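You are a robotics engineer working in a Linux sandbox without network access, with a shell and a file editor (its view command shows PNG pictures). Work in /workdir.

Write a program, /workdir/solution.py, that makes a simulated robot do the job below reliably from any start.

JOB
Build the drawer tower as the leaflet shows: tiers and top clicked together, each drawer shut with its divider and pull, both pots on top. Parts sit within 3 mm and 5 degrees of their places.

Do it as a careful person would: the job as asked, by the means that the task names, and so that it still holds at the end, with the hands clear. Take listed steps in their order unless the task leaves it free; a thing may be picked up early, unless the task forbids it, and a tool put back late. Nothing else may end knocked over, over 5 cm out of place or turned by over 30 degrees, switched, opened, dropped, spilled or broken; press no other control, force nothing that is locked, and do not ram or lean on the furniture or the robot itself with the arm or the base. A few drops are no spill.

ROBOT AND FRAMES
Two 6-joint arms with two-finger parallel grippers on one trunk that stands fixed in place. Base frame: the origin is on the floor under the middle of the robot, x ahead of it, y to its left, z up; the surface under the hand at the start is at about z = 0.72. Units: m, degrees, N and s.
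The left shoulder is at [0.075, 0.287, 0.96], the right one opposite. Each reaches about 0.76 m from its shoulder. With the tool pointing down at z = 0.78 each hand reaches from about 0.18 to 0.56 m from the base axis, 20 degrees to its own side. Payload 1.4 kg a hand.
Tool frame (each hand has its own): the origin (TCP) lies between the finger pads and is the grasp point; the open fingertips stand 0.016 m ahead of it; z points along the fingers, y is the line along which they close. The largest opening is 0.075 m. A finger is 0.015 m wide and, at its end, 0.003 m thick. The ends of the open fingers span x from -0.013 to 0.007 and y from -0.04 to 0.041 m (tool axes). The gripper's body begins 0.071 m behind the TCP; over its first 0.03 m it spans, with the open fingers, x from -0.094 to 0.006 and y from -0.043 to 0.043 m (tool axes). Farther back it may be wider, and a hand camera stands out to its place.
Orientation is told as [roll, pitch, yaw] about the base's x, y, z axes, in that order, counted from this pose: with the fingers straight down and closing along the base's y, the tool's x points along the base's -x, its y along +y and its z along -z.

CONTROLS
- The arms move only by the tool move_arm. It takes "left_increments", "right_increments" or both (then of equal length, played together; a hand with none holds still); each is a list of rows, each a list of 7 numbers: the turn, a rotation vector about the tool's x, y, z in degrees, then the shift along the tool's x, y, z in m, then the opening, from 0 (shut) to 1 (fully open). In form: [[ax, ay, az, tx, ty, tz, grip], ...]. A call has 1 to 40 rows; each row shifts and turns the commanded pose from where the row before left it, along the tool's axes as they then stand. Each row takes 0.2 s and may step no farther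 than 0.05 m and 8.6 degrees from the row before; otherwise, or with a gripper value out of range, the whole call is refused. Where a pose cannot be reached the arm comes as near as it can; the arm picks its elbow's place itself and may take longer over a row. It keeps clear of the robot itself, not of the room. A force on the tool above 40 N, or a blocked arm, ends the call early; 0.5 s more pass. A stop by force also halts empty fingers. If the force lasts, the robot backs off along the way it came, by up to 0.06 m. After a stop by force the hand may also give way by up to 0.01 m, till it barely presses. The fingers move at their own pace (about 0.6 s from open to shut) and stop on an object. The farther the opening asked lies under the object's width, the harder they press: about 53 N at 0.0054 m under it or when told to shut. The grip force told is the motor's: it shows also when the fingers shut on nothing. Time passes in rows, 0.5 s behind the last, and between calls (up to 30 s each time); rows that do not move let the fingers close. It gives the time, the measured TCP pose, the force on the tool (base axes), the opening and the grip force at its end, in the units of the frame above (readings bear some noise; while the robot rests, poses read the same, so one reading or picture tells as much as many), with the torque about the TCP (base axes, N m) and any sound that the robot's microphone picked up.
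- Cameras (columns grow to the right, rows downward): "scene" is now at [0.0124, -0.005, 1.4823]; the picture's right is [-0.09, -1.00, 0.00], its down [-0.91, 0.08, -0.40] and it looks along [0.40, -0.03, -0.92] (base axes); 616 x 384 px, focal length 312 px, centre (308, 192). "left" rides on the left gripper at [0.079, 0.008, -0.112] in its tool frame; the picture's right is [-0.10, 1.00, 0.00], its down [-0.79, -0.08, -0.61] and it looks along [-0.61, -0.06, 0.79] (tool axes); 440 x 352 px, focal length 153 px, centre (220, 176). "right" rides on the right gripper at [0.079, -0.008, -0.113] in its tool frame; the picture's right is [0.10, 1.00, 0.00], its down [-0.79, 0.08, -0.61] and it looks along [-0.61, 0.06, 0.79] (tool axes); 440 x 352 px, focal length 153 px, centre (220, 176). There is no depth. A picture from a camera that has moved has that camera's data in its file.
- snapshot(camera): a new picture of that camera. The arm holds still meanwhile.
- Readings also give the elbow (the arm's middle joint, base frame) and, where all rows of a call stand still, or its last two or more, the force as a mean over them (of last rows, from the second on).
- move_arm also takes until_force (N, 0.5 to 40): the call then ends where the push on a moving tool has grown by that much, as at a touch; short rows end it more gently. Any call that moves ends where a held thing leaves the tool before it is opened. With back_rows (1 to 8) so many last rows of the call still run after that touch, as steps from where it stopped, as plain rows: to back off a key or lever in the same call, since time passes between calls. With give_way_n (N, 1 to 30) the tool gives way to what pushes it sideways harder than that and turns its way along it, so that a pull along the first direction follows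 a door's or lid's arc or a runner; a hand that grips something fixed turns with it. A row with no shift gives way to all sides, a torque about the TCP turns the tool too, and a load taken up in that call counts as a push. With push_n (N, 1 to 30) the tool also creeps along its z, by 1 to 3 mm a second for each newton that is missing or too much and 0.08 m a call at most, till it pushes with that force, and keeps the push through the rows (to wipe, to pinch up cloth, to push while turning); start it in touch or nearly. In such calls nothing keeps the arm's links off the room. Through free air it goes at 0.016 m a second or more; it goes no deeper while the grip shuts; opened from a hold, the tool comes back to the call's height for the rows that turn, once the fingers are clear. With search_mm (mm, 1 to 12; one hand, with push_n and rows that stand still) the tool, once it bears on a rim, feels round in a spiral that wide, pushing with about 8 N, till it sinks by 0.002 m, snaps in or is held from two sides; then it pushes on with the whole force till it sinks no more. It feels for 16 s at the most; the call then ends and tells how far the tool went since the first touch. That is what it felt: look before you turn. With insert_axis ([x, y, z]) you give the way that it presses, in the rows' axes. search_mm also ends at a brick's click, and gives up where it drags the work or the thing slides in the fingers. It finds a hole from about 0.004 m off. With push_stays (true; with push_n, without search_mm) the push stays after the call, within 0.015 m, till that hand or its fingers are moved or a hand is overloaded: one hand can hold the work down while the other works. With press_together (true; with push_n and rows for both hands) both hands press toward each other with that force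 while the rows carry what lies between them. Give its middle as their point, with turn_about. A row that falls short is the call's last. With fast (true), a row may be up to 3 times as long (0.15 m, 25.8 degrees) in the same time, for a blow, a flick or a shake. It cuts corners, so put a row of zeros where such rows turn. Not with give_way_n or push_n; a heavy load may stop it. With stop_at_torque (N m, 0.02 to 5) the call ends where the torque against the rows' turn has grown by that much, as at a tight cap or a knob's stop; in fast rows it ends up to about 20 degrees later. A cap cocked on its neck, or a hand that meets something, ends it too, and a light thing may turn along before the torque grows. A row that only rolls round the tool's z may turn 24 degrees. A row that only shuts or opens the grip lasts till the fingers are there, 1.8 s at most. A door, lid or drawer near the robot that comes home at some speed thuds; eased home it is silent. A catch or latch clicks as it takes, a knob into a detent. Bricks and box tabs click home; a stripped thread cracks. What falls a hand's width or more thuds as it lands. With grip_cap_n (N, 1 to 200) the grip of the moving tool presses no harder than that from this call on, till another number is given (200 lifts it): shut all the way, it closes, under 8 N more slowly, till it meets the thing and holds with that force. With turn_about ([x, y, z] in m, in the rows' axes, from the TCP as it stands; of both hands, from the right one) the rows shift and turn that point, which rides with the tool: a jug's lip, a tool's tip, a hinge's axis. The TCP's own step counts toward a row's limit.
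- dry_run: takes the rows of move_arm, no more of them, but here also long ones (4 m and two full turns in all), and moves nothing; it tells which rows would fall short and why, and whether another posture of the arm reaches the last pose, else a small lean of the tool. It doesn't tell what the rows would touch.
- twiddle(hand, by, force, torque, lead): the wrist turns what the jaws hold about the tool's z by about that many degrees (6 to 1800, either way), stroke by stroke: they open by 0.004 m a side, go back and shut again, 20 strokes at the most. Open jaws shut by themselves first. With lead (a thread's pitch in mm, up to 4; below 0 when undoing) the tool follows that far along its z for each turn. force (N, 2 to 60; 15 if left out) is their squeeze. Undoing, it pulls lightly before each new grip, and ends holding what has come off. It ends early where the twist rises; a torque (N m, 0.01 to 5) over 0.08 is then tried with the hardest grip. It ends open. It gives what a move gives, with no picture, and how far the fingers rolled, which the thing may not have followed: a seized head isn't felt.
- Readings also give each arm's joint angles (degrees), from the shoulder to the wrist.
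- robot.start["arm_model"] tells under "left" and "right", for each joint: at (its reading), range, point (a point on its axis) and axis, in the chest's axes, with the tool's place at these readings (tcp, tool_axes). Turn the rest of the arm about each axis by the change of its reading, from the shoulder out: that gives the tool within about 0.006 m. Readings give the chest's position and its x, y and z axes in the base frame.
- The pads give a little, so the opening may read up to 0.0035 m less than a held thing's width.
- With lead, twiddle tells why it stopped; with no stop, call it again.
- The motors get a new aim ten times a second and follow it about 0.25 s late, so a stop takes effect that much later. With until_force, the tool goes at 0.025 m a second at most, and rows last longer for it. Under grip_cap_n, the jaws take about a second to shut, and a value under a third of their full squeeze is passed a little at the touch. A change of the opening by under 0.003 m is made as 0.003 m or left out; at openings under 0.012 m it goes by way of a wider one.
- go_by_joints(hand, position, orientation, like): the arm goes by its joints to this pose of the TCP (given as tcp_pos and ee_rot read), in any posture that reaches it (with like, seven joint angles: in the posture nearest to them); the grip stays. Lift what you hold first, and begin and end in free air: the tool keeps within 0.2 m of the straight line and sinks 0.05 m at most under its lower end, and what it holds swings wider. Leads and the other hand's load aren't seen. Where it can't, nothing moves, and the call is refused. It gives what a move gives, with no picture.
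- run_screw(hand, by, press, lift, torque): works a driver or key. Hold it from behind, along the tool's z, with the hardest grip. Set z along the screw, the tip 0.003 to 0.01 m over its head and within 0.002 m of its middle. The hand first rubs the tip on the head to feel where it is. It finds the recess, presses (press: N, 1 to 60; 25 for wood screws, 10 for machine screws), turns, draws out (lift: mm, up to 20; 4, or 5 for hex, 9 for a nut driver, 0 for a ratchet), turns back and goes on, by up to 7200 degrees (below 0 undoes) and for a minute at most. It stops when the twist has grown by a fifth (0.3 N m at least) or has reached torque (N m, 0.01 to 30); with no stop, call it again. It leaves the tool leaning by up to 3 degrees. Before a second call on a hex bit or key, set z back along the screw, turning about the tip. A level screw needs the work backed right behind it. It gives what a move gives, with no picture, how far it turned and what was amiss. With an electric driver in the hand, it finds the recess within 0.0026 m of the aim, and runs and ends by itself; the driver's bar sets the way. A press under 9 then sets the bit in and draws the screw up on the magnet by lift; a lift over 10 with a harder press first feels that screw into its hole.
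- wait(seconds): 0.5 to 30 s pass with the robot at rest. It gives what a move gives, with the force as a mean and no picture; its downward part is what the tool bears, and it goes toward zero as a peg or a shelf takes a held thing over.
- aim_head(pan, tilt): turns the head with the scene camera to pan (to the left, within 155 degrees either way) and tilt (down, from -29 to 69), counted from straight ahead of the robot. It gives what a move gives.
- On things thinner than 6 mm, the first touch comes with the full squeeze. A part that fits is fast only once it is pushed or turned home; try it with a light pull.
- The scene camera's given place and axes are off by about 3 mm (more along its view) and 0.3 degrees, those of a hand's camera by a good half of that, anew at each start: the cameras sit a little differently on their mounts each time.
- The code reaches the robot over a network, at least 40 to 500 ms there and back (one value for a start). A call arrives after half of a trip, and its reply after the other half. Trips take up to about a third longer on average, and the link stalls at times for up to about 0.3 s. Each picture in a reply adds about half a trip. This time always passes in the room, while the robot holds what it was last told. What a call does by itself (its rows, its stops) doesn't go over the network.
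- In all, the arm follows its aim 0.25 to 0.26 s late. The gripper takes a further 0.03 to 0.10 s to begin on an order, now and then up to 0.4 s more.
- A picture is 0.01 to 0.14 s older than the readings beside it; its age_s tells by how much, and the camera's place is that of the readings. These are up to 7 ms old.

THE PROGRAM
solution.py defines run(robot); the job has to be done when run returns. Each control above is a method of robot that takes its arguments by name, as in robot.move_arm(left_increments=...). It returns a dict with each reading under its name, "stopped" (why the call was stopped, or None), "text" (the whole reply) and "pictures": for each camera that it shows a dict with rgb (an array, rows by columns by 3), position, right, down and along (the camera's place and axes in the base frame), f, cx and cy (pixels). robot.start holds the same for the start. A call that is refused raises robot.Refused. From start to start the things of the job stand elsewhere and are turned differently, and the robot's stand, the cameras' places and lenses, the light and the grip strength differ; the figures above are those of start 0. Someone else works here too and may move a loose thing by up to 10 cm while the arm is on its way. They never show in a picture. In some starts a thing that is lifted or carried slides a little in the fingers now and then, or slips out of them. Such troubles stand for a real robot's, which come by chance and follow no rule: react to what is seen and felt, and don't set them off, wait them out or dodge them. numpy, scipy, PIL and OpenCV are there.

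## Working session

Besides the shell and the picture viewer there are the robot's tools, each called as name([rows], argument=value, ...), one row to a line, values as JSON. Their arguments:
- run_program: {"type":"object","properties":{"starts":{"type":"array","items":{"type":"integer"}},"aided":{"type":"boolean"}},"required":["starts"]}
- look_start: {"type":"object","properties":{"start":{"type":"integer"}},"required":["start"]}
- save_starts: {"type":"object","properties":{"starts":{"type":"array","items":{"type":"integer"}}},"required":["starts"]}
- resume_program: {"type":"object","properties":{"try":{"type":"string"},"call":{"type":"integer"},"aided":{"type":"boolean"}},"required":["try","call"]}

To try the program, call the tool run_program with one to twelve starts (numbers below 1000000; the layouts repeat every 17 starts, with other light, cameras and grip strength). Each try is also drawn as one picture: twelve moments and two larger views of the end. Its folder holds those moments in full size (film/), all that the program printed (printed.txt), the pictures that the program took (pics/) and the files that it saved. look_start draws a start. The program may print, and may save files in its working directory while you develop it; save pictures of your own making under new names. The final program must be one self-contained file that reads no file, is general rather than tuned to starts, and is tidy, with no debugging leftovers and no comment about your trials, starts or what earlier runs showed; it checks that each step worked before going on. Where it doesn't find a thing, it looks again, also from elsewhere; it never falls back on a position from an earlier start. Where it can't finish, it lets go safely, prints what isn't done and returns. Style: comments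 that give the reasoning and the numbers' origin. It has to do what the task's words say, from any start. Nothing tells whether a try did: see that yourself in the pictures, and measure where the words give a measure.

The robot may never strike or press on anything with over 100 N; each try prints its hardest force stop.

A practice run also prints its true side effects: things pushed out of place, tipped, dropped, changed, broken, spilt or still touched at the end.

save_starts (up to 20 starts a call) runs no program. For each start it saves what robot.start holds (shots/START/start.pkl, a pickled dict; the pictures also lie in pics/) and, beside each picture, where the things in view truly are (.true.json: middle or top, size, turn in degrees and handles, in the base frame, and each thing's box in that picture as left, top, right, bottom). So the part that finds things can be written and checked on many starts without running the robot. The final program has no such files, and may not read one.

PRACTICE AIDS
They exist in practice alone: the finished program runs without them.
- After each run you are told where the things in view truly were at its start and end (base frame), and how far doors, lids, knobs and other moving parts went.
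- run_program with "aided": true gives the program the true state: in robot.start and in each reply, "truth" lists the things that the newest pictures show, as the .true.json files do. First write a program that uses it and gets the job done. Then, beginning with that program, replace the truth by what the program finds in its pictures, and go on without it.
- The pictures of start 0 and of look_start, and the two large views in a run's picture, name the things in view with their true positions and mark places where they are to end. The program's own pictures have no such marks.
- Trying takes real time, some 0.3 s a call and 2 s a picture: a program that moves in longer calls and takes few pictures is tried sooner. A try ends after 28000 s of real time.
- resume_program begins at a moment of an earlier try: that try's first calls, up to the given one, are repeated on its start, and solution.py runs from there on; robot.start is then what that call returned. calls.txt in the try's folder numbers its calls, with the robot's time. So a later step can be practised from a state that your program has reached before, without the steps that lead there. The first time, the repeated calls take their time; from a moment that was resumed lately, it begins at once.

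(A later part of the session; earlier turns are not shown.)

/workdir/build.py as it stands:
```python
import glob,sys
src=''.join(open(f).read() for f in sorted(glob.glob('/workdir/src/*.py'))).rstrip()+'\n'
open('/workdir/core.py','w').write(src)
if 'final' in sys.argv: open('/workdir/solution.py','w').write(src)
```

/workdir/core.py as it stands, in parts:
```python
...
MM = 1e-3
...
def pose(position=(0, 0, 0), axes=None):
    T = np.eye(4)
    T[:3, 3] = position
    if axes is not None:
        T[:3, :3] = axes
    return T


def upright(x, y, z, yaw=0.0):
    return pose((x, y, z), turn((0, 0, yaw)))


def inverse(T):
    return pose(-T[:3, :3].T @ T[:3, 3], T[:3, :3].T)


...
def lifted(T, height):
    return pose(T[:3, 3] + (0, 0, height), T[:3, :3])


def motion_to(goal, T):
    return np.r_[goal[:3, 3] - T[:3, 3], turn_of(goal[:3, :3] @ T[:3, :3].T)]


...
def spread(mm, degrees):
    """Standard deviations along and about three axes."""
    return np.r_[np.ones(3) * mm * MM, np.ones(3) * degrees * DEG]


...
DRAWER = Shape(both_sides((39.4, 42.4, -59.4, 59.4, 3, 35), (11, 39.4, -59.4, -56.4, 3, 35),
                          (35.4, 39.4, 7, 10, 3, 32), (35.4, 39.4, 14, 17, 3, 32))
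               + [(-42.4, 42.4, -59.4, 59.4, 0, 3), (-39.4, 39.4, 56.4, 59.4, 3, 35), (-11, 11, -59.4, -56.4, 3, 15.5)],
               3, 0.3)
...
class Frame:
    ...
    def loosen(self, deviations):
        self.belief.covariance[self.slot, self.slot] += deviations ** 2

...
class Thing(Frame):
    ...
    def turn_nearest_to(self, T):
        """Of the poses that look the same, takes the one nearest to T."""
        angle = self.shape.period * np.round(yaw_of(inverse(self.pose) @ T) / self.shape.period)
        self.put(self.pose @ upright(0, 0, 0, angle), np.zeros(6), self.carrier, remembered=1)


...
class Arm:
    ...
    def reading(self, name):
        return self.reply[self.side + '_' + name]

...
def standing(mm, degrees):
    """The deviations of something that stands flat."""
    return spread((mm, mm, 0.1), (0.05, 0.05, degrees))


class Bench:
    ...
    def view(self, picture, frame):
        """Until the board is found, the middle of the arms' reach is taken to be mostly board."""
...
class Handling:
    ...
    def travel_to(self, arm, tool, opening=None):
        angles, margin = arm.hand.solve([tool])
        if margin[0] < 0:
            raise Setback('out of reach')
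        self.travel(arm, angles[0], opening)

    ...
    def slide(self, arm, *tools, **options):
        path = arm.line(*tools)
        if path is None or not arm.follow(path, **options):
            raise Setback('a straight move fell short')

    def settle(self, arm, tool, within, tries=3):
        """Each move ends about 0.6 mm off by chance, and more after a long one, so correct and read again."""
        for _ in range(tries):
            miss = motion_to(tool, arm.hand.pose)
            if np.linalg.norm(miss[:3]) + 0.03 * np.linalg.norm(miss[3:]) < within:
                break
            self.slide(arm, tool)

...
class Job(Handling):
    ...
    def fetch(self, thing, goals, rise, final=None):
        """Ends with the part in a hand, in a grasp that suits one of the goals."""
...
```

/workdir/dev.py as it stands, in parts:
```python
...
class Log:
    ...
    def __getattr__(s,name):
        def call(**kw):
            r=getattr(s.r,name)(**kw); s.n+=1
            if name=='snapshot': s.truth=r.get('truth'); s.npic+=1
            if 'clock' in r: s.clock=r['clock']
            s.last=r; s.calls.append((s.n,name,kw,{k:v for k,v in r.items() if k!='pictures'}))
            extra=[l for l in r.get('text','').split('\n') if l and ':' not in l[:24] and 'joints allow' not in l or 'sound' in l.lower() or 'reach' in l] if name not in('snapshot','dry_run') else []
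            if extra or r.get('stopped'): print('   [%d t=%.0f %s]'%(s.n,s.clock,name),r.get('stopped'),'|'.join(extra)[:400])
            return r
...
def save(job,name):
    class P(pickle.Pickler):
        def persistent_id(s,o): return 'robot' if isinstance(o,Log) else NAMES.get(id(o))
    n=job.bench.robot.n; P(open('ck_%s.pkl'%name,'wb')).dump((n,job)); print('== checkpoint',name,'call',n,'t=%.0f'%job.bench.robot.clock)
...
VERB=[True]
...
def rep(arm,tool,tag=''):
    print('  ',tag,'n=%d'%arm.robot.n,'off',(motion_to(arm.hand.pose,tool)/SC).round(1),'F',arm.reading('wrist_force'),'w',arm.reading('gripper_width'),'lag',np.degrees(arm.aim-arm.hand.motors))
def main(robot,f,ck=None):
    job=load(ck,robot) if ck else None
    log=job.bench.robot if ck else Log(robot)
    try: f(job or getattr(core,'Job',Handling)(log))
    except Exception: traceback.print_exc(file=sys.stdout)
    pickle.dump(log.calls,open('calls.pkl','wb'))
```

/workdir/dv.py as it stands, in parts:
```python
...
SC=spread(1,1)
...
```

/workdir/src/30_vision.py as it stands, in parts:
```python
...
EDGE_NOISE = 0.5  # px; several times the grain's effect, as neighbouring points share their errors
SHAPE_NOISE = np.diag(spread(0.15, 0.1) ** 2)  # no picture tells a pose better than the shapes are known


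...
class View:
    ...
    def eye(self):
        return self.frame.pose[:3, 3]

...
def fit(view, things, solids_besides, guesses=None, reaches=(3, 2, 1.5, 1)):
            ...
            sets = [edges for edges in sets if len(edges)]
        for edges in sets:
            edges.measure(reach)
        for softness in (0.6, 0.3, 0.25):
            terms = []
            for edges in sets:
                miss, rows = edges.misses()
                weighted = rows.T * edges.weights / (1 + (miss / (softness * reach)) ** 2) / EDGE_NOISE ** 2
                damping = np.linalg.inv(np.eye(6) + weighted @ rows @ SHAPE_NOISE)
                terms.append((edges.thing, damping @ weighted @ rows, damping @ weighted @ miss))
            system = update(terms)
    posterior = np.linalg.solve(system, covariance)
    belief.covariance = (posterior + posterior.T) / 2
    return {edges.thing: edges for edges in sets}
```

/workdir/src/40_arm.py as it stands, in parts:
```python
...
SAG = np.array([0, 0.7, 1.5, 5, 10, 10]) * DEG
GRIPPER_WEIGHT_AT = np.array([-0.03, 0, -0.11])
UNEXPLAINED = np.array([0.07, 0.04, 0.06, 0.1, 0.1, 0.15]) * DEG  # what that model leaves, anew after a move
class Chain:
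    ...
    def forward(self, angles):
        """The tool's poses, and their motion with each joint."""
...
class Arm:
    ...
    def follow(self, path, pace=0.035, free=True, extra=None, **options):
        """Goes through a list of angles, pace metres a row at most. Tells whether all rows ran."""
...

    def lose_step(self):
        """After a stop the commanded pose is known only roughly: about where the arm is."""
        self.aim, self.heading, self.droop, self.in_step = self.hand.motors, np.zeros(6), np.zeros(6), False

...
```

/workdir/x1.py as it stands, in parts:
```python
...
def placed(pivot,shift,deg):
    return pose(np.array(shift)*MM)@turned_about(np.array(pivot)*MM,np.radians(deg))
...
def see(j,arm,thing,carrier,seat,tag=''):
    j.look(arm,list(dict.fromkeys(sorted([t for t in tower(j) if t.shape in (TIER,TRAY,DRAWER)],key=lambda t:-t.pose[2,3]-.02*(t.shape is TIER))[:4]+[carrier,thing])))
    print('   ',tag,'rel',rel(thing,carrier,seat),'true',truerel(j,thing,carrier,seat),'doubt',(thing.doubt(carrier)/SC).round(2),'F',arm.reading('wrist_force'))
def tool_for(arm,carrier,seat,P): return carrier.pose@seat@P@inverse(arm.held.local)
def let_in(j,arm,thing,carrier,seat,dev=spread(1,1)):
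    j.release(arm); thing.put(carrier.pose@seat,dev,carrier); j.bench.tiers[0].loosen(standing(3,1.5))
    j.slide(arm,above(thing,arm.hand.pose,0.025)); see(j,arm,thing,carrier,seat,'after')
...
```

View /workdir/v/a.png

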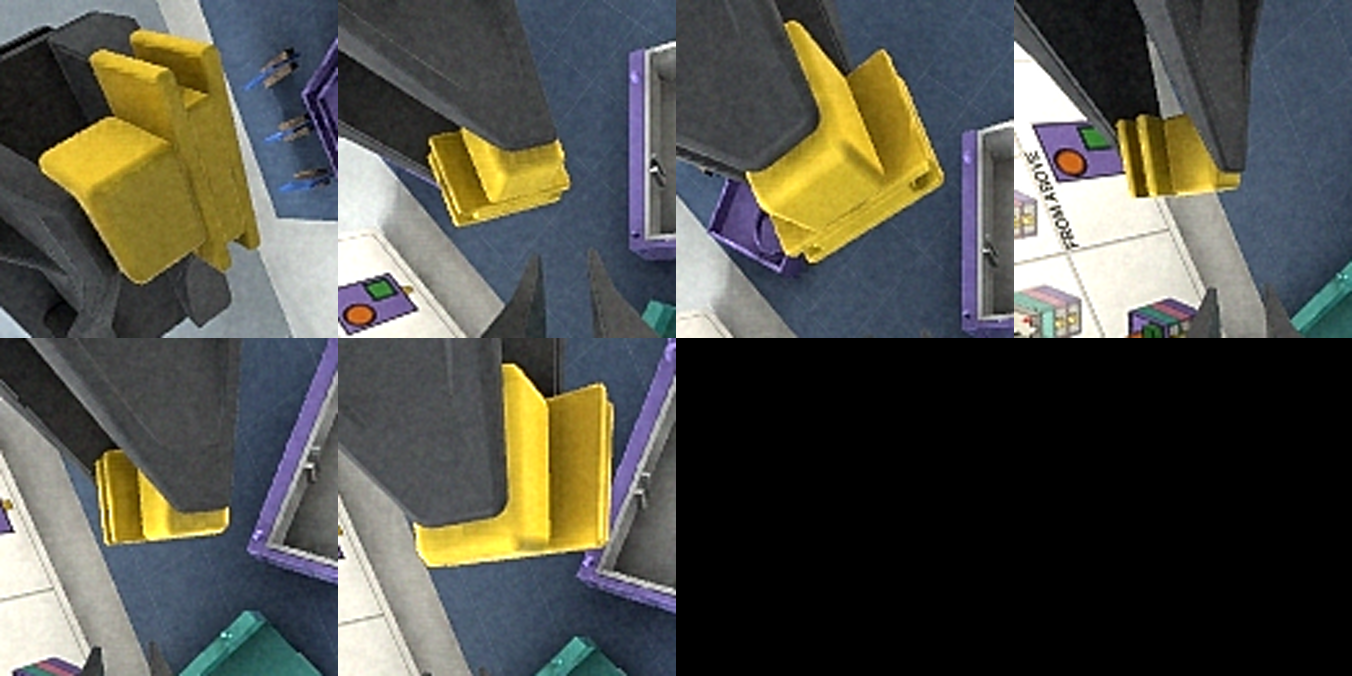

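```bash
cd /workdir; cat >> x1.py <<'E'
def pull_steps(s):
    A=(12,s*10,0); h=19.5
    return (s*13,7,0),[((-s*1.8,-2.3,h+4),A),((-s*1.8,-2.3,h-2.5),A),((-s*1.8,3,h-2.5),A),((s*2.5,1.5,h-3),(7,s*10,0)),((s*2,.7,h-6.5),(2,s*3,0)),((s*.5,0,7),(0,0,0))]
E
cat > solution.py <<'E'
import sys; sys.path.insert(0,'/workdir')
from x1 import *
def f(j):
    b=j.bench; r=b.robot; t0=time.time(); arm=b.arms[1]; p=arm.held; VERB[0]=False
    d=next(d for d in b.drawers if d.carrier); seat=pose(np.array([0,-64.9,15.5])*MM); rng=np.random.default_rng(0)
    for k in range(12):
        s=(-1,1)[k%2]; off=rng.normal(0,.7,3)*(k>1); pv,steps=pull_steps(s)
        G=lambda:[tool_for(arm,d,seat,placed(pv,sh+off,t)) for sh,t in steps]
        j.slide(arm,G()[0]); see(j,arm,p,d,seat,'\ntrial %d %s'%(k,off)); g=G()
        if k<2:
            for i,T in enumerate(g[1:]): j.slide(arm,T,free=False,pace=.004); print('     ',i+1,(motion_to(inverse(d.pose@seat)@p.pose@pose(np.array(pv)*MM),pose(np.array(pv)*MM))/SC).round(1),arm.reading('wrist_force'))
        else: j.slide(arm,*g[1:],free=False,pace=.004)
        b.tiers[0].loosen(standing(1,.5)); d.loosen(standing(.7,.2)); p.loosen(spread(.3,.5)); see(j,arm,p,d,seat,'end')
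        j.slide(arm,lifted(arm.hand.pose,.02),free=False)
    print('time',time.time()-t0)
def run(robot): main(robot,f,'/workdir/runs/014_start0/ck_pull_low.pkl')
E
```

```text
(no output)
```

resume_program(try="014_start0", call=100)

```text
start 0: the program ran to its end; ended at 275 s after 68 calls; force stops 0; side effects: tower pull0 is still touched; picture: runs/017_start0/film.png
truly, at the start (base frame, m): drawer tier middle [0.399, -0.083, 0.751], turned -9.0 degrees; drawer pull middle [0.336, -0.334, 0.736], turned -94.0 degrees; small drawer middle [0.229, 0.146, 0.743], turned 134.0 degrees; drawer divider middle [0.48, -0.366, 0.741], turned -90.0 degrees; drawer pull middle [0.273, -0.417, 0.736], turned 90.0 degrees; small drawer middle [0.251, -0.12, 0.743], turned -86.0 degrees; drawer divider middle [0.428, -0.366, 0.741], turned -90.0 degrees; drawer divider middle [0.376, -0.366, 0.741], turned -90.0 degrees; drawer pull middle [0.208, -0.275, 0.736], turned 106.0 degrees; small drawer middle [0.246, 0.327, 0.743], turned -35.0 degrees; pen cup middle [0.204, -0.377, 0.756], turned -73.0 degrees; clip pot middle [0.286, -0.001, 0.743], turned 94.0 degrees; drawer tier middle [0.467, 0.332, 0.751], turned 136.0 degrees; drawer tier middle [0.479, 0.089, 0.751], turned -70.0 degrees; top tray middle [0.449, -0.24, 0.736], turned -74.0 degrees; work board middle [0.356, -0.066, 0.727], turned -90.0 degrees
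truly, at the end (base frame, m): drawer tier middle [0.344, -0.014, 0.751], turned -49.0 degrees; drawer pull middle [0.293, -0.056, 0.782], turned -50.0 degrees; small drawer middle [0.229, 0.146, 0.743], turned 134.0 degrees; drawer divider middle [0.48, -0.366, 0.741], turned -90.0 degrees; small drawer middle [0.342, -0.016, 0.75], turned -49.0 degrees; drawer pull middle [0.208, -0.275, 0.736], turned 106.0 degrees; small drawer middle [0.246, 0.327, 0.743], turned -35.0 degrees; pen cup middle [0.204, -0.377, 0.756], turned -73.0 degrees; clip pot middle [0.352, 0.128, 0.743], turned 90.0 degrees; drawer tier middle [0.467, 0.332, 0.751], turned 136.0 degrees; drawer tier middle [0.479, 0.089, 0.751], turned -70.0 degrees; top tray middle [0.449, -0.24, 0.736], turned -74.0 degrees; work board middle [0.356, -0.066, 0.727], turned -90.0 degrees; drawer tower leaflet middle [0.673, -0.03, 0.853], turned -88.0 degrees
    
trial 2 [ 0.91  0.66 -0.49] rel [ 1.1 -1.5 22.5 11.7 -9.7  0.1] true None doubt [0.26 0.27 0.5  0.53 0.51 0.46] F [1.6, 1.6, -0.9]
    end rel [ 1.7  0.4  6.7 -0.3  0.1  0.1] true None doubt [0.34 0.33 0.52 0.61 0.57 0.53] F [-2.6, -2.6, 1.0]
    
trial 3 [-0.89 -0.44  0.03] rel [-1.6 -1.3 24.9 11.9  9.7  0.5] true None doubt [0.3  0.33 0.45 0.55 0.48 0.48] F [2.1, 2.8, -1.6]
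    end rel [-2.9 -0.4 21.2  0.4 -0.2 -0.2] true None doubt [0.34 0.34 0.51 0.59 0.56 0.5 ] F [-3.8, -2.9, 9.1]
    
trial 4 [-1.63 -0.15 -0.87] rel [-0.1 -3.2 22.2 11.7 -9.8  0.3] true None doubt [0.25 0.27 0.49 0.52 0.49 0.44] F [2.2, 2.0, 1.1]
    end rel [ 1.5  0.   5.8 -0.1  0.2  0.7] true None doubt [0.34 0.33 0.5  0.61 0.56 0.53] F [-3.3, -3.1, 1.0]
    
trial 5 [-0.51 -0.38 -0.22] rel [-2.3 -1.6 24.3 12.1 10.2  0.2] true None doubt [0.29 0.33 0.43 0.54 0.46 0.48] F [1.9, 2.4, -0.6]
    end rel [-3.  -3.3 21.4 -0.  -0.5 -0.3] true None doubt [0.34 0.33 0.49 0.6  0.56 0.52] F [-4.1, -3.7, 11.0]
    
trial 6 [ 0.29  0.73 -0.09] rel [ 2.3 -1.  23.9 12.4 -9.6 -0.2] true None doubt [0.25 0.27 0.47 0.52 0.48 0.45] F [2.6, 2.3, 0.4]
    end rel [ 1.3  0.1  6.8 -0.3  0.1  0.1] true None doubt [0.34 0.33 0.49 0.61 0.56 0.53] F [-4.5, -4.3, 1.7]
    
trial 7 [ 0.96 -0.47  0.25] rel [-0.6 -3.  24.1 12.   9.9  0.2] true None doubt [0.3  0.33 0.43 0.55 0.47 0.5 ] F [2.2, 2.7, -0.7]
    end rel [ 0.8 -0.2  7.2  0.   0.2 -0.2] true None doubt [0.35 0.34 0.5  0.65 0.58 0.54] F [-3.5, -4.6, 1.0]
    
trial 8 [ 0.63  0.07 -0.52] rel [ 0.9 -2.7 24.  12.2 -9.9  0.2] true None doubt [0.27 0.28 0.49 0.56 0.51 0.48] F [1.9, 3.0, -0.8]
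    end rel [ 0.9  0.   5.7 -0.2 -0.2  0.1] true None doubt [0.34 0.34 0.5  0.66 0.59 0.52] F [0.6, 0.3, 0.3]
    
trial 9 [-0.65 -0.32  0.15] rel [-2.2 -1.5 24.5 12.1  9.6  0.1] true None doubt [0.3  0.34 0.43 0.59 0.49 0.49] F [-1.6, -0.9, 0.7]
    end rel [-2.8  0.  21.5  0.2 -0.4 -0.4] true None doubt [0.35 0.35 0.5  0.64 0.58 0.53] F [-4.0, -3.7, 9.7]
    
trial 10 [-0.71 -0.15 -0.11] rel [ 0.6 -0.6 22.8 12.1 -9.5 -0.1] true None doubt [0.25 0.27 0.47 0.55 0.5  0.45] F [-0.5, -1.9, 2.1]
    end rel [ 0.9 -0.3  6.2  0.2  0.1  0.1] true None doubt [0.35 0.35 0.5  0.64 0.58 0.54] F [-2.5, -2.1, 0.1]
    
trial 11 [0.38 0.15 0.25] rel [-1.6 -1.6 24.  12.1 10.1  0.3] true None doubt [0.3  0.34 0.43 0.58 0.48 0.49] F [1.1, 2.4, 0.2]
    end rel [ 0.8 -0.7  6.9 -0.   0.2 -0.1] true None doubt [0.35 0.35 0.5  0.66 0.6  0.54] F [-0.5, -2.5, 0.6]
time 122.9122884273529
```

```bash
cd /workdir; grep -v '^ *$' runs/017_start0/printed.txt | sed 's/true None doubt.*F/F/'
```

```text
trial 0 [ 0. -0.  0.] rel [  1.3  -1.7  24.4  11.9 -10.    0.3] F [2.3, 1.2, -0.5]
      1 [  1.7  -2.   16.3  12.2 -10.   -0. ] [-0.3, 0.4, 1.3]
      2 [  1.6   0.9  15.   11.5 -10.    0.1] [-4.2, -4.0, 1.8]
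      3 [ -1.    0.5  15.4   7.  -10.4  -0.1] [-0.9, -0.5, -1.4]
      4 [-1.7  0.2 12.   2.1 -3.   0.1] [-4.1, -3.9, 1.4]
      5 [-0.6  0.2  7.1  0.2 -0.2  0.1] [-2.6, -2.0, 0.9]
    end rel [ 1.3  0.2  7.2 -0.1  0.1  0.7] F [-2.6, -2.0, 0.9]
trial 1 [ 0. -0.  0.] rel [-1.4 -1.4 24.9 12.3 10.1  0.1] F [1.4, 3.8, -1.6]
      1 [-1.2 -1.9 17.9 12.3  9.8  0.2] [0.7, 0.5, 1.4]
      2 [-1.7 -0.2 17.1 11.4 10.  -0.2] [-1.7, -1.3, 5.0]
      3 [ 0.3  0.2 16.6  6.6 10.5 -0. ] [-6.2, -3.2, 1.2]
      4 [ 0.7 -0.3 12.4  1.7  2.9 -0.1] [-2.1, -5.4, 1.2]
      5 [-0.2 -0.5  6.6 -0.1 -0.2 -0.2] [-1.0, -2.7, -1.4]
    end rel [ 0.3  0.   6.3 -0.4  0.1 -0. ] F [-1.0, -2.7, -1.4]
trial 2 [ 0.91  0.66 -0.49] rel [ 1.1 -1.5 22.5 11.7 -9.7  0.1] F [1.6, 1.6, -0.9]
    end rel [ 1.7  0.4  6.7 -0.3  0.1  0.1] F [-2.6, -2.6, 1.0]
trial 3 [-0.89 -0.44  0.03] rel [-1.6 -1.3 24.9 11.9  9.7  0.5] F [2.1, 2.8, -1.6]
    end rel [-2.9 -0.4 21.2  0.4 -0.2 -0.2] F [-3.8, -2.9, 9.1]
trial 4 [-1.63 -0.15 -0.87] rel [-0.1 -3.2 22.2 11.7 -9.8  0.3] F [2.2, 2.0, 1.1]
    end rel [ 1.5  0.   5.8 -0.1  0.2  0.7] F [-3.3, -3.1, 1.0]
trial 5 [-0.51 -0.38 -0.22] rel [-2.3 -1.6 24.3 12.1 10.2  0.2] F [1.9, 2.4, -0.6]
    end rel [-3.  -3.3 21.4 -0.  -0.5 -0.3] F [-4.1, -3.7, 11.0]
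trial 6 [ 0.29  0.73 -0.09] rel [ 2.3 -1.  23.9 12.4 -9.6 -0.2] F [2.6, 2.3, 0.4]
    end rel [ 1.3  0.1  6.8 -0.3  0.1  0.1] F [-4.5, -4.3, 1.7]
trial 7 [ 0.96 -0.47  0.25] rel [-0.6 -3.  24.1 12.   9.9  0.2] F [2.2, 2.7, -0.7]
    end rel [ 0.8 -0.2  7.2  0.   0.2 -0.2] F [-3.5, -4.6, 1.0]
trial 8 [ 0.63  0.07 -0.52] rel [ 0.9 -2.7 24.  12.2 -9.9  0.2] F [1.9, 3.0, -0.8]
    end rel [ 0.9  0.   5.7 -0.2 -0.2  0.1] F [0.6, 0.3, 0.3]
trial 9 [-0.65 -0.32  0.15] rel [-2.2 -1.5 24.5 12.1  9.6  0.1] F [-1.6, -0.9, 0.7]
    end rel [-2.8  0.  21.5  0.2 -0.4 -0.4] F [-4.0, -3.7, 9.7]
trial 10 [-0.71 -0.15 -0.11] rel [ 0.6 -0.6 22.8 12.1 -9.5 -0.1] F [-0.5, -1.9, 2.1]
    end rel [ 0.9 -0.3  6.2  0.2  0.1  0.1] F [-2.5, -2.1, 0.1]
trial 11 [0.38 0.15 0.25] rel [-1.6 -1.6 24.  12.1 10.1  0.3] F [1.1, 2.4, 0.2]
    end rel [ 0.8 -0.7  6.9 -0.   0.2 -0.1] F [-0.5, -2.5, 0.6]
time 122.9122884273529
```

```bash
cd /workdir; python3 - <<'E'
s=open('x1.py').read()
i=s.index('def pull_steps')
s=s[:i]+'''def pull_steps(s):
    A=(12,s*13,0); h=19.5
    return (s*13,7,0),[((-s*1.5,-2.5,h+4),A),((-s*1.5,-2.5,h-2.5),A),((-s*1.0,3.5,h-2.5),A),((s*5,1.5,h-3),(7,s*12,0)),((s*4,.7,h-6.5),(2,s*3,0)),((s*1,0,7),(0,0,0))]
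'''
open('x1.py','w').write(s)
s=open('solution.py').read()
s=s.replace("range(12)","range(20)").replace("rng.normal(0,.7,3)*(k>1)","rng.normal(0,.9,3)").replace("if k<2:","if k<0:").replace("see(j,arm,p,d,seat,'\\ntrial %d %s'%(k,off))","see(j,arm,p,d,seat,'trial %d %s'%(k,off))")
s=s.replace("    print('time'","    print('.\\n'*3000)\n    print('time'")
open('solution.py','w').write(s)
E
```

```text
(no output)
```

resume_program(try="014_start0", call=100)

```text
start 0: the program ran to its end; ended at 332 s after 100 calls; force stops 0; side effects: tower pull0 is still touched; picture: runs/018_start0/film.png
truly, at the start (base frame, m): drawer tier middle [0.399, -0.083, 0.751], turned -9.0 degrees; drawer pull middle [0.336, -0.334, 0.736], turned -94.0 degrees; small drawer middle [0.229, 0.146, 0.743], turned 134.0 degrees; drawer divider middle [0.48, -0.366, 0.741], turned -90.0 degrees; drawer pull middle [0.273, -0.417, 0.736], turned 90.0 degrees; small drawer middle [0.251, -0.12, 0.743], turned -86.0 degrees; drawer divider middle [0.428, -0.366, 0.741], turned -90.0 degrees; drawer divider middle [0.376, -0.366, 0.741], turned -90.0 degrees; drawer pull middle [0.208, -0.275, 0.736], turned 106.0 degrees; small drawer middle [0.246, 0.327, 0.743], turned -35.0 degrees; pen cup middle [0.204, -0.377, 0.756], turned -73.0 degrees; clip pot middle [0.286, -0.001, 0.743], turned 94.0 degrees; drawer tier middle [0.467, 0.332, 0.751], turned 136.0 degrees; drawer tier middle [0.479, 0.089, 0.751], turned -70.0 degrees; top tray middle [0.449, -0.24, 0.736], turned -74.0 degrees; work board middle [0.356, -0.066, 0.727], turned -90.0 degrees
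truly, at the end (base frame, m): drawer tier middle [0.343, -0.011, 0.751], turned -51.0 degrees; drawer pull middle [0.291, -0.053, 0.782], turned -53.0 degrees; small drawer middle [0.229, 0.146, 0.743], turned 134.0 degrees; drawer divider middle [0.48, -0.366, 0.741], turned -90.0 degrees; small drawer middle [0.342, -0.013, 0.75], turned -51.0 degrees; drawer divider middle [0.428, -0.366, 0.741], turned -90.0 degrees; drawer pull middle [0.208, -0.275, 0.736], turned 106.0 degrees; small drawer middle [0.246, 0.327, 0.743], turned -35.0 degrees; clip pot middle [0.352, 0.128, 0.743], turned 90.0 degrees; drawer tier middle [0.467, 0.332, 0.751], turned 136.0 degrees; drawer tier middle [0.479, 0.089, 0.751], turned -70.0 degrees; top tray middle [0.449, -0.24, 0.736], turned -74.0 degrees; work board middle [0.356, -0.066, 0.727], turned -90.0 degrees; drawer tower leaflet middle [0.673, -0.03, 0.853], turned -88.0 degrees

.
.
.
.
.
.
.
.
.
.
.
.
.
.
.
.
.
.
.
.
.
.
.
.
.
.
.
.
.
.
.
.
.
.
.
.
.
.
.
.
.
.
.
.
.
.
.
.
.
.
.
.
.
.
.
.
.
.
.
.
.
.
.
.
.
.
.
.
.
.
.
.
.
.
.
.
.
.
.
.
.
.
.
.
.
.
.
.
.
.
.
.
.
.
.
.
.
.
.
.
.
.
.
.
.
.
.
.
.
.
.
.
.
.
.
.
.
.
.
.
.
.
.
.
.
.
.
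.
.
.
.
.
.
.
.
.
.
.
.
.
.
.
.
.
.
.
.
.
.
.
.
.
.
.
.
.
.
.
.
.
.
.
.
.
.
.
.
.
.
.
.
.
.
.
.
.
.
.
.
.
.
.
.
.
.
.
.
.
.
.
.
.
.
.
.
.
.
.
.
.
.
.
.
.
.
.
.
.
.
.
.
.
.
.
.
.
.
.
.
.
.
.
.
.
.
.
.
.
.
.
.
.
.
.
.
.
.
.
.
.
.
.
.
.
.
.
.
.
.
.
.
.
.
.
.
.
.
.
.
.
.
.
.
.
.
.
.
.
.
.
.
.
.
.
.
.
.
.
.
.
.
.
.
.
.
.
.
.
.
.
.
.
.
.
.
.
.
.
.
.
.
.
.
.
.
.
.
.
.
.
.
.
.
.
.
.
.
.
.
.
.
.
.
.
.
.
.
.
.
.
.
.
.
.
.
.
.
.
.
.
.
.
.
.
.
.
.
.
.
.
.
.
.
.
.
.
.
.
.
.
.
.
.
.
.
.
.
.
.
.
.
.
.
.
.
.
.
.
.
.
.
.
.
.
.
.
.
.
.
.
.
.
.
.
.
.
.
.
.
.
.
.
.
.
.
.
.
.
.
.
.
.
.
.
.
.
.
.
.
.
.
.
.
.
.
.
.
.
.
.
.
.
.
.
.
.
.
.
.
.
.
.
.
.
.
.
.
.
.
.
.
.
.
.
.
.
.
.
.
.
.
.
.
.
.
.
.
.
.
.
.
.
.
.
.
.
.
.
.
.
.
.
.
.
.
.
.
.
.
.
.
.
.
.
.
.
.
.
.
.
.
.
.
.
.
.
.
.
.
.
.
.
.
.
.
.
.
.
.
.
.
.
.
.
.
.
.
.
.
.
.
.
.
.
.
.
.
.
.
.
.
.
.
.
.
.
.
.
.
.
.
.
.
.
.
.
.
.
.
.
.
.
.
.
.
.
.
.
.
.
.
.
.
.
.
.
.
.
.
.
.
.
.
.
.
.
.
.
.
.
.
.
.
.
.
.
.
.
.
.
.
.
.
.
.
.
.
.
.
.
.
.
.
.
.
.
.
.
.
.
.
.
.
.
.
.
.
.
.
.
.
.
.
.
.
.
.
.
.
.
.
.
.
.
.
.
.
.
.
.
.
.
.
.
.
.
.
.
.
.
.
.
.
.
.
.
.
.
.
.
.
.
.
.
.
.
.
.
.
.
.
.
.
.
.
.
.
.
.
.
.
.
.
.
.
.
.
.
.
.
.
.
.
.
.
.
.
.
.
.
.
.
.
.
.
.
.
.
.
.
.
.
.
.
.
.
.
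.
.
.
.
.
.
.
.
.
.
.
.
.
.
.
.
.
.
.
.
.
.
.
.
.
.
.
.
.
.
.
.
.
.
.
.
.
.
.
.
.
.
.
.
.
.
.
.
.
.
.
.
.
.
.
.
.
.
.
.
.
.
.
.
.
.
.
.
.
.
.
.
.
.
.
.
.
.
.
.
.
.
.
.
.
.
.
.
.
.
.
.
.
.
.
.
.
.
.
.
.
.
.
.
.
.
.
.
.
.
.
.
.
.
.
.
.
.
.
.
.
.
.
.
.
.
.
.
.
.
.
.
.
.
.
.
.
.
.
.
.
.
.
.
.
.
.
.
.
.
.
.
.
.
.
.
.
.
.
.
.
.
.
.
.
.
.
.
.
.
.
.
.
.
.
.
.
.
.
.
.
.
.
.
.
.
.
.
.
.
.
.
.
.
.
.
.
.
.
.
.
.
.
.
.
.
.
.
.
.
.
.
.
.
.
.
.
.
.
.
.
.
.
.
.
.
.
.
.
.
.
.
.
.
.
.
.
.
.
.
.
.
.
.
.
.
.
.
.
.
.
.
.
.
.
.
.
.
.
.
.
.
.
.
.
.
.
.
.
.
.
.
.
.
.
.
.
.
.
.
.
.
.
.
.
.
.
.
.
.
.
.
.
.
.
.
.
.
.
.
.
.
.
.
.
.
.
.
.
.
.
.
.
.
.
.
.
.
.
.
.
.
.
.
.
.
.
.
.
.
.
.
.
.
.
.
.
.
.
.
.
.
.
.
.
.
.
.
.
.
.
.
.
.
.
.
.
.
.
.
.
.
.
.
.
.
.
.
.
.
.
.
.
.
.
.
.
.
.
.
.
.
.
.
.
.
.
.
.
.
.
.
.
.
.
.
.
.
.
.
.
.
.
.
.
.
.
.
.
.
.
.
.
.
.
.
.
.
.
.
.
.
.
.
.
.
.
.
.
.
.
.
.
.
.
.
.
.
.
.
.
.
.
.
.
.
.
.
.
.
.
.
.
.
.
.
.
.
.
.
.
.
.
.
.
.
.
.
.
.
.
.
.
.
.
.
.
.
.
.
.
.
.
.
.
.
.
.
.
.
.
.
.
.
.
.
.
.
.
.
.
.
.
.
.
.
.
.
.
.

time 208.66826033592224
```

```bash
cd /workdir; grep -v '^[ .]*$' runs/018_start0/printed.txt | sed 's/true None doubt.*//' | paste - -
```

```text
    trial 0 [ 0.11 -0.12  0.58] rel [  1.6  -1.5  25.8  12.  -13.1   0.3] 	    end rel [ 1.1  0.2  7.5 -0.   0.1  0.8] 
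    trial 1 [ 0.09 -0.48  0.33] rel [-1.  -2.7 25.1 12.  13.   0.4] 	    end rel [ 0.3 -0.   6.6 -0.1  0.3 -0.7] 
    trial 2 [ 1.17  0.85 -0.63] rel [  0.7  -0.9  24.9  12.1 -12.5  -0.1] 	    end rel [ 1.7  0.3  6.5 -0.   0.2  0.2] 
    trial 3 [-1.14 -0.56  0.04] rel [-1.6 -3.2 25.2 12.1 12.7  0.4] 	    end rel [-2.6 -0.9 21.2  0.1 -0.3 -0.2] 
    trial 4 [-2.09 -0.2  -1.12] rel [ -1.2  -2.8  23.5  12.2 -12.6  -0.2] 	    end rel [-0.4  0.3 21.6  0.2 -1.3 -0.2] 
    trial 5 [-0.66 -0.49 -0.28] rel [ 0.1 -2.6 24.8 12.2 13.1  0.2] 	    end rel [ 0.8 -0.3  5.8 -0.2  0.2 -0.3] 
    trial 6 [ 0.37  0.94 -0.12] rel [  0.3  -0.6  24.9  11.9 -12.3   0.3] 	    end rel [ 2.   0.1  5.7 -0.4  0.1  1. ] 
    trial 7 [ 1.23 -0.6   0.32] rel [ 0.2 -2.3 24.7 11.9 12.6  0.1] 	    end rel [ 0.9 -0.2  7.5  0.   0.2  0.1] 
    trial 8 [ 0.81  0.08 -0.67] rel [  1.1  -1.2  24.6  12.2 -12.5   0.2] 	    end rel [ 1.7 -0.1  6.4 -0.3 -0.1  0.2] 
    trial 9 [-0.83 -0.41  0.2 ] rel [-1.9 -3.2 26.2 12.  13.   0.6] 	    end rel [-2.6 -1.2 21.7  0.3 -0.4 -0.3] 
    trial 10 [-0.91 -0.19 -0.14] rel [  0.9  -2.7  23.4  12.2 -12.7  -0.1] 	    end rel [ 1.7 -0.1  5.2 -0.3 -0.3  1. ] 
    trial 11 [0.49 0.19 0.32] rel [-0.2 -2.7 25.2 11.8 12.9 -0.1] 	    end rel [ 1.  -0.6  6.4 -0.1  0.4 -0.2] 
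    trial 12 [-0.59 -0.12  0.71] rel [ -0.7  -3.2  24.2  12.3 -12.6   0.3] 	    end rel [ 2.1 -0.4  8.2 -0.1 -0.4  0.8] 
    trial 13 [ 1.34 -1.13  1.36] rel [-0.2 -2.9 26.8 11.9 12.8  0.1] 	    end rel [ 1.3 -0.6  8.7 -0.4 -0.1 -0.7] 
    trial 14 [1.21 0.7  0.24] rel [  2.6  -2.9  23.1  11.8 -13.   -0.2] 	    end rel [ 2.  -0.3  8.   0.  -0.2  0.6] 
    trial 15 [-0.28  1.31  1.76] rel [-1.5  0.6 28.6 12.4 12.9  0.4] 	    end rel [ 0.9 -0.8  8.3 -0.6 -0.3 -0.1] 
    trial 16 [1.62 1.18 0.32] rel [  0.7  -0.2  25.   12.5 -12.2  -0.4] 	    end rel [ 1.9 -0.3  8.1 -0.1 -0.1  0.6] 
    trial 17 [-1.09 -0.    0.59] rel [-1.8 -1.6 25.7 11.8 12.7  0.3] 	    end rel [-2.9  0.6 21.7  0.6 -0.1 -0.4] 
    trial 18 [-1.16  0.36  0.39] rel [  1.1  -4.2  23.4  11.8 -12.7  -0.1] 	    end rel [ 1.6 -0.4  8.1 -0.2  0.   1.1] 
    trial 19 [ 0.63 -1.07 -0.6 ] rel [-1.4 -2.1 25.2 12.1 13.   0.1] 	    end rel [ 1.2 -0.8  7.6  0.  -0.4  0. ] 
time 208.66826033592224	
```

```bash
cd /workdir; python3 - <<'E'
s=open('src/30_vision.py').read()
s=s.replace("""SHAPE_NOISE = np.diag(spread(0.15, 0.1) ** 2)  # no picture tells a pose better than the shapes are known
""","""SHAPE_NOISE = spread(0.15, 0.1)  # no picture tells a pose better than the shapes are known
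SIZE_NOISE = 0.6 * MM  # of a shape's apparent radius, which is all that tells its distance
""")
s=s.replace("""                damping = np.linalg.inv(np.eye(6) + weighted @ rows @ SHAPE_NOISE)
""","""                depth = np.r_[edges.thing.pose[:3, 3] - view.eye, 0, 0, 0] * SIZE_NOISE / edges.thing.shape.radius
                damping = np.linalg.inv(np.eye(6) + weighted @ rows @ (np.diag(SHAPE_NOISE ** 2) + np.outer(depth, depth)))
""")
open('src/30_vision.py','w').write(s)
s=open('src/40_arm.py').read()
s=s.replace("GRIPPER_WEIGHT_AT =","STIFFNESS = np.array([75, 75, 75, 11.5, 11.5, 11.5])  # N m a radian, from pressing on the board\nGRIPPER_WEIGHT_AT =")
s=s.replace('''    def lose_step(self):''','''    def give(self, angles, force, point):
        """How far the joints give when the tool presses down with a force at a point. Aiming that much
        beyond the contact presses straight, where aiming lower would bend the soft wrist aside."""
        T, jacobian = self.chain.forward(angles)
        push = np.array([0, 0, -force])
        return jacobian.T @ np.r_[push, np.cross(point - (self.hand.foot @ T)[:3, 3], push)] / STIFFNESS

    def lose_step(self):''')
open('src/40_arm.py','w').write(s)
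s=open('dev.py').read()
s=s.replace('''    try: f(job or getattr(core,'Job',Handling)(log))
    except Exception: traceback.print_exc(file=sys.stdout)
''','''    out=sys.stdout; sys.stdout=open('log.txt','w',buffering=1)
    try: f(job or getattr(core,'Job',Handling)(log))
    except Exception: traceback.print_exc(file=sys.stdout); traceback.print_exc(file=out,limit=-1)
    sys.stdout=out
''')
s=s.replace("extra=[l for l in r.get('text','').split('\\n') if l and ':' not in l[:24] and 'joints allow' not in l or 'sound' in l.lower() or 'reach' in l]","extra=[l for l in r.get('text','').split('\\n') if l and not l.startswith(('left_','right_','clock','chest','head','left joints','right joints'))]")
open('dev.py','w').write(s)
E
python3 build.py
cat >> x1.py <<'E'
def press(j,arm,point,forces,thing,carrier,seat,look=False):
    q=arm.hand.angles; T=arm.hand.pose
    for F in forces:
        arm.follow([q],pace=.006,free=False,extra=[arm.give(q,F,point)]); rep(arm,T,'press %d'%F)
        if look: see(j,arm,thing,carrier,seat)
def run_steps(j,arm,thing,carrier,seat,pv,steps,hover=25,slow=False):
    G=lambda:[tool_for(arm,carrier,seat,placed(pv,sh,t)) for sh,t in steps]
    j.travel_to(arm,lifted(G()[0],hover*MM)); see(j,arm,thing,carrier,seat,'hover')
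    j.slide(arm,G()[0]); see(j,arm,thing,carrier,seat,'low'); g=G()
    if slow:
        for i,T in enumerate(g[1:]): j.slide(arm,T,free=False,pace=.004); print('     ',i+1,(motion_to(inverse(carrier.pose@seat)@thing.pose@pose(np.array(pv)*MM),pose(np.array(pv)*MM))/SC).round(1),arm.reading('wrist_force'))
    else: j.slide(arm,*g[1:],free=False,pace=.004)
    j.bench.tiers[0].loosen(standing(1.5,1)); carrier.loosen(standing(.5,.2)*(carrier.shape is DRAWER)); thing.loosen(spread(.3,.5)); see(j,arm,thing,carrier,seat,'end')
def pull(j,p,d):
    seat=pose(np.array([0,-64.9,15.5])*MM); move=j.fetch(p,[d.pose@seat],0.03); arm=move.arm; print('grasp',arm.side,move.grasp.pose[:3])
    pv,steps=pull_steps(1); run_steps(j,arm,p,d,seat,pv,steps+[((0,0,-1),(0,0,0))])
    press(j,arm,p.pose[:3,3]+p.pose[:3,1]*.007,(5,10,15,20,0),p,d,seat); see(j,arm,p,d,seat,'pressed')
    let_in(j,arm,p,d,seat)
def divider(j,p,d):
    seat=pose(np.array([0,12,3])*MM); move=j.fetch(p,[d.pose@seat,d.pose@seat@upright(0,0,0,np.pi)],0.04); arm=move.arm; print('grasp',arm.side,move.grasp.pose[:3])
    p.turn_nearest_to(p.pose@inverse(move.goal)@d.pose@seat); s=1; A=(0,s*7,0)
    steps=[((-s*1.8,0,38),A),((-s*1.8,0,27.5),A),((s*4,0,27.5),A),((s*3.5,0,23),(0,s*2,0)),((s,0,14),(0,0,0)),((0,0,-1),(0,0,0))]
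    run_steps(j,arm,p,d,seat,(s*39,0,0),steps,slow=True)
    press(j,arm,p.pose[:3,3],(5,10,15,20,0),p,d,seat); see(j,arm,p,d,seat,'pressed')
    let_in(j,arm,p,d,seat)
E
cat > solution.py <<'E'
import sys; sys.path.insert(0,'/workdir')
from x1 import *
def f(j):
    b=j.bench; r=b.robot; t0=time.time(); VERB[0]=False
    d=next(d for d in b.drawers if d.carrier)
    pull(j,max(b.pulls,key=lambda p:p.pose[0,3]),d); save(j,'pull')
    divider(j,min(b.dividers,key=lambda p:p.pose[0,3]),d); save(j,'divider')
    thing,carrier=b.tiers[1],b.tiers[0]; seat=pose(Z*.045)
    move=j.fetch(thing,[carrier.pose@seat],0.03); arm=move.arm; print('grasp',arm.side,move.grasp.pose[:3])
    j.travel_to(arm,tool_for(arm,carrier,seat,pose(Z*.03))); see(j,arm,thing,carrier,seat,'hover')
    j.slide(arm,tool_for(arm,carrier,seat,pose(Z*.009))); see(j,arm,thing,carrier,seat,'low'); save(j,'tier_low')
def run(robot): main(robot,f,'/workdir/runs/013_start0/ck_drawer.pkl')
E
```

```text
(no output)
```

resume_program(try="013_start0", call=87, aided=true)

```text
start 0: the program ran to its end; ended at 263 s after 62 calls; force stops 0; side effects: tower pink is still touched; picture: runs/019_start0/film.png
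truly, at the start (base frame, m): drawer tier middle [0.399, -0.083, 0.751], turned -9.0 degrees; drawer pull middle [0.336, -0.334, 0.736], turned -94.0 degrees; small drawer middle [0.229, 0.146, 0.743], turned 134.0 degrees; drawer divider middle [0.48, -0.366, 0.741], turned -90.0 degrees; drawer pull middle [0.273, -0.417, 0.736], turned 90.0 degrees; small drawer middle [0.251, -0.12, 0.743], turned -86.0 degrees; drawer divider middle [0.428, -0.366, 0.741], turned -90.0 degrees; drawer divider middle [0.376, -0.366, 0.741], turned -90.0 degrees; drawer pull middle [0.208, -0.275, 0.736], turned 106.0 degrees; small drawer middle [0.246, 0.327, 0.743], turned -35.0 degrees; pen cup middle [0.204, -0.377, 0.756], turned -73.0 degrees; clip pot middle [0.286, -0.001, 0.743], turned 94.0 degrees; drawer tier middle [0.467, 0.332, 0.751], turned 136.0 degrees; drawer tier middle [0.479, 0.089, 0.751], turned -70.0 degrees; top tray middle [0.449, -0.24, 0.736], turned -74.0 degrees; work board middle [0.356, -0.066, 0.727], turned -90.0 degrees
truly, at the end (base frame, m): drawer tier middle [0.345, -0.019, 0.751], turned -45.0 degrees; drawer pull middle [0.296, -0.067, 0.757], turned -45.0 degrees; small drawer middle [0.229, 0.146, 0.743], turned 134.0 degrees; drawer divider middle [0.48, -0.366, 0.741], turned -90.0 degrees; drawer pull middle [0.273, -0.417, 0.736], turned 90.0 degrees; small drawer middle [0.343, -0.02, 0.75], turned -45.0 degrees; drawer divider middle [0.428, -0.366, 0.741], turned -90.0 degrees; drawer pull middle [0.208, -0.275, 0.736], turned 106.0 degrees; small drawer middle [0.246, 0.327, 0.743], turned -35.0 degrees; pen cup middle [0.204, -0.377, 0.756], turned -73.0 degrees; clip pot middle [0.352, 0.128, 0.743], turned 90.0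 degrees; drawer tier middle [0.343, -0.018, 0.805], turned -46.0 degrees; drawer tier middle [0.479, 0.089, 0.751], turned -70.0 degrees; top tray middle [0.449, -0.24, 0.736], turned -74.0 degrees; work board middle [0.356, -0.066, 0.727], turned -90.0 degrees; drawer tower leaflet middle [0.673, -0.03, 0.853], turned -88.0 degrees
```

```bash
cd /workdir; sed 's/ lag.*//' runs/019_start0/log.txt
```

```text
grasp right [[ 1.    0.    0.    0.  ]
 [ 0.   -1.    0.    0.  ]
 [ 0.    0.   -1.    0.02]]
    hover rel [ 0.1 -2.1 52.  11.7 12.7  0.1] true [ 1.4 -4.4 52.3  1. ] doubt [0.46 0.58 0.69 0.57 0.55 0.54] F [4.1, 3.4, -1.2]
    low rel [-2.  -2.9 24.1 11.8 13.3  0. ] true [-0.7 -5.1 24.2  1. ] doubt [0.39 0.54 0.63 0.53 0.5  0.48] F [-1.4, -0.3, 1.7]
    end rel [-0.7 -0.6 -1.  -0.6 -0.1 -0.5] true [ 0.4 -0.9  0.2  1. ] doubt [0.41 0.46 0.78 0.65 0.64 0.5 ] F [-1.5, -3.4, 1.8]
   press 5 n=105 off [-1.2 -0.5 -1.1 -0.1 -0.3 -0.3] F [-2.2, -2.4, 7.3] w 0.0238
   press 10 n=106 off [-1.2 -0.8 -1.3 -0.5 -0.  -0.1] F [-0.8, -1.7, 8.9] w 0.0238
   press 15 n=107 off [-1.4 -1.3 -2.  -0.5  0.1 -0.1] F [-2.3, -2.4, 13.3] w 0.0238
   press 20 n=108 off [-1.7 -1.6 -2.5 -0.3  0.1 -0.1] F [-2.5, -2.6, 17.7] w 0.0238
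   press 0 n=109 off [ 0.8  0.7  1.6 -0.  -0.1 -0.1] F [2.6, 4.6, -1.8] w 0.0238
    pressed rel [-0.5  0.2  0.3 -0.9 -0.4 -0.7] true [ 0.4 -0.9  1.2  1. ] doubt [0.38 0.41 0.76 0.6  0.58 0.43] F [2.6, 4.6, -1.8]
    after rel [ 0.3 -0.8 -0.1  0.1 -0.2  0.6] true [ 0.4 -0.9 -0.8  0. ] doubt [0.45 0.43 0.9  0.89 0.85 0.62] F [-0.4, -0.5, -1.2]
== checkpoint pull call 113 t=199
grasp right [[-1.    0.    0.   -0.01]
 [ 0.    1.    0.    0.  ]
 [ 0.    0.   -1.    0.03]]
    hover rel [-0.9 -0.  68.3 -0.1  6.7 -0.2] true [  -0.9   -1.4   69.5 -180. ] doubt [0.58 0.61 0.82 0.51 0.5  0.45] F [-4.1, -4.0, 0.6]
    low rel [-1.2 -1.4 42.7 -0.   6.7 -0.2] true [  -0.2   -2.1   43.5 -180. ] doubt [0.51 0.54 0.8  0.48 0.48 0.4 ] F [0.5, -0.9, 0.5]
      1 [-1.7  0.1 27.5 -0.   7.2  0.1] [-0.2, 0.3, 0.6]
      2 [ 2.9 -1.2 26.1 -0.2  7.3  0.3] [-3.1, -0.2, -0.9]
      3 [ 3.4 -0.4 21.6  0.   2.6  0. ] [2.5, 2.1, -0.5]
      4 [ 1.5 -0.1 13.2  0.   0.1 -0.2] [0.1, -1.0, 0.7]
      5 [ 0.7  0.2  0.6 -0.   0.1 -0.2] [-1.1, -0.7, 2.3]
    end rel [ 0.9  0.   0.9 -0.4  0.3 -0.5] true [ -0.7   0.    1.5 179. ] doubt [0.58 0.61 0.84 0.64 0.62 0.52] F [-1.1, -0.7, 2.3]
   press 5 n=130 off [ 0.1 -0.3 -1.1 -0.1  0.   0.1] F [-4.8, -3.8, 7.6] w 0.002
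   press 10 n=131 off [-0.2 -0.9 -1.5 -0.2 -0.1  0. ] F [-4.5, -3.6, 9.9] w 0.002
   press 15 n=132 off [ 0.3 -1.2 -2.1 -0.3 -0.2 -0. ] F [0.7, -1.2, 12.6] w 0.002
   press 20 n=133 off [ 0.4 -1.6 -3.  -0.5 -0.2  0.1] F [-0.3, -1.4, 18.6] w 0.002
   press 0 n=134 off [-0.2  0.6  0.8  0.1  0.2 -0. ] F [-1.3, -0.7, -1.6] w 0.002
    pressed rel [ 0.5 -0.   1.4 -0.6  0.6 -0.7] true [  0.7   0.    1.5 179. ] doubt [0.55 0.59 0.83 0.62 0.59 0.47] F [-1.3, -0.7, -1.6]
    after rel [-0.   0.2  0.  -0.5  0.1 -0.2] true [ -0.   -0.7   1.5 179. ] doubt [0.56 0.57 0.97 0.72 0.68 0.28] F [-1.7, -0.8, -1.8]
== checkpoint divider call 138 t=238
grasp left [[ 0.    1.    0.   -0.05]
 [ 1.    0.    0.   -0.01]
 [ 0.    0.   -1.    0.04]]
    hover rel [-5.1 -1.1 28.6 -0.8  0.7  0.2] true [-4.9 -0.7 29.   0. ] doubt [0.41 0.51 0.69 0.29 0.26 0.19] F [0.7, -1.1, 2.5]
    low rel [-1.9 -0.5  9.  -0.   0.3 -0.1] true [-2.1 -0.7  9.  -1. ] doubt [0.37 0.46 0.61 0.22 0.2  0.17] F [0.3, 0.1, 1.9]
== checkpoint tier_low call 149 t=263
```

```bash
cd /workdir; cat > solution.py <<'E'
import sys; sys.path.insert(0,'/workdir')
from x1 import *
def f(j):
    b=j.bench; r=b.robot; t0=time.time(); VERB[0]=False
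    arm=b.arms[0]; thing,carrier=b.tiers[1],b.tiers[0]; seat=pose(Z*.045)
    T=lambda sh:tool_for(arm,carrier,seat,pose(np.array(sh)*MM))
    for off in [(0,0),(1,0),(-1,0),(0,1),(0,-1),(2,0),(-2,0),(0,2),(0,-2),(3,0),(0,3),(0,0)]:
        j.slide(arm,T((*off,8))); j.settle(arm,T((*off,7)),.6*MM); see(j,arm,thing,carrier,seat,'%s'%(off,))
        j.slide(arm,T((*off,4)),T((*off,-1)),free=False,pace=.003); b.tiers[0].loosen(standing(1,.5)); see(j,arm,thing,carrier,seat,'down')
        if off==(0,0) and time.time()-t0>20: break
        j.slide(arm,lifted(arm.hand.pose,.01),free=False)
    save(j,'tier_down')
    press(j,arm,arm.hand.pose[:3,3],(3,6,9,12,15,18,22,26,0),thing,carrier,seat,True)
    j.slide(arm,lifted(arm.hand.pose,.008),free=False); b.tiers[0].loosen(spread(2,2)); see(j,arm,thing,carrier,seat,'pulled')
def run(robot): main(robot,f,'/workdir/runs/019_start0/ck_tier_low.pkl')
E
```

```text
(no output)
```

resume_program(try="019_start0", call=149, aided=true)

```text
start 0: the program ran to its end; ended at 369 s after 113 calls; force stops 0; side effects: tower pink is still touched; picture: runs/020_start0/film.png
truly, at the start (base frame, m): drawer tier middle [0.399, -0.083, 0.751], turned -9.0 degrees; drawer pull middle [0.336, -0.334, 0.736], turned -94.0 degrees; small drawer middle [0.229, 0.146, 0.743], turned 134.0 degrees; drawer divider middle [0.48, -0.366, 0.741], turned -90.0 degrees; drawer pull middle [0.273, -0.417, 0.736], turned 90.0 degrees; small drawer middle [0.251, -0.12, 0.743], turned -86.0 degrees; drawer divider middle [0.428, -0.366, 0.741], turned -90.0 degrees; drawer divider middle [0.376, -0.366, 0.741], turned -90.0 degrees; drawer pull middle [0.208, -0.275, 0.736], turned 106.0 degrees; small drawer middle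 [0.246, 0.327, 0.743], turned -35.0 degrees; pen cup middle [0.204, -0.377, 0.756], turned -73.0 degrees; clip pot middle [0.286, -0.001, 0.743], turned 94.0 degrees; drawer tier middle [0.467, 0.332, 0.751], turned 136.0 degrees; drawer tier middle [0.479, 0.089, 0.751], turned -70.0 degrees; top tray middle [0.449, -0.24, 0.736], turned -74.0 degrees; work board middle [0.356, -0.066, 0.727], turned -90.0 degrees
truly, at the end (base frame, m): drawer tier middle [0.345, -0.018, 0.751], turned -45.0 degrees; drawer pull middle [0.296, -0.066, 0.757], turned -45.0 degrees; small drawer middle [0.229, 0.146, 0.743], turned 134.0 degrees; drawer divider middle [0.48, -0.366, 0.741], turned -90.0 degrees; drawer pull middle [0.273, -0.417, 0.736], turned 90.0 degrees; small drawer middle [0.342, -0.02, 0.75], turned -45.0 degrees; drawer divider middle [0.428, -0.366, 0.741], turned -90.0 degrees; drawer pull middle [0.208, -0.275, 0.736], turned 106.0 degrees; small drawer middle [0.246, 0.327, 0.743], turned -35.0 degrees; pen cup middle [0.204, -0.377, 0.756], turned -73.0 degrees; clip pot middle [0.352, 0.128, 0.743], turned 90.0 degrees; drawer tier middle [0.345, -0.017, 0.805], turned -45.0 degrees; drawer tier middle [0.479, 0.089, 0.751], turned -70.0 degrees; top tray middle [0.449, -0.24, 0.736], turned -74.0 degrees; work board middle [0.356, -0.066, 0.727], turned -90.0 degrees; drawer tower leaflet middle [0.673, -0.03, 0.853], turned -88.0 degrees
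```

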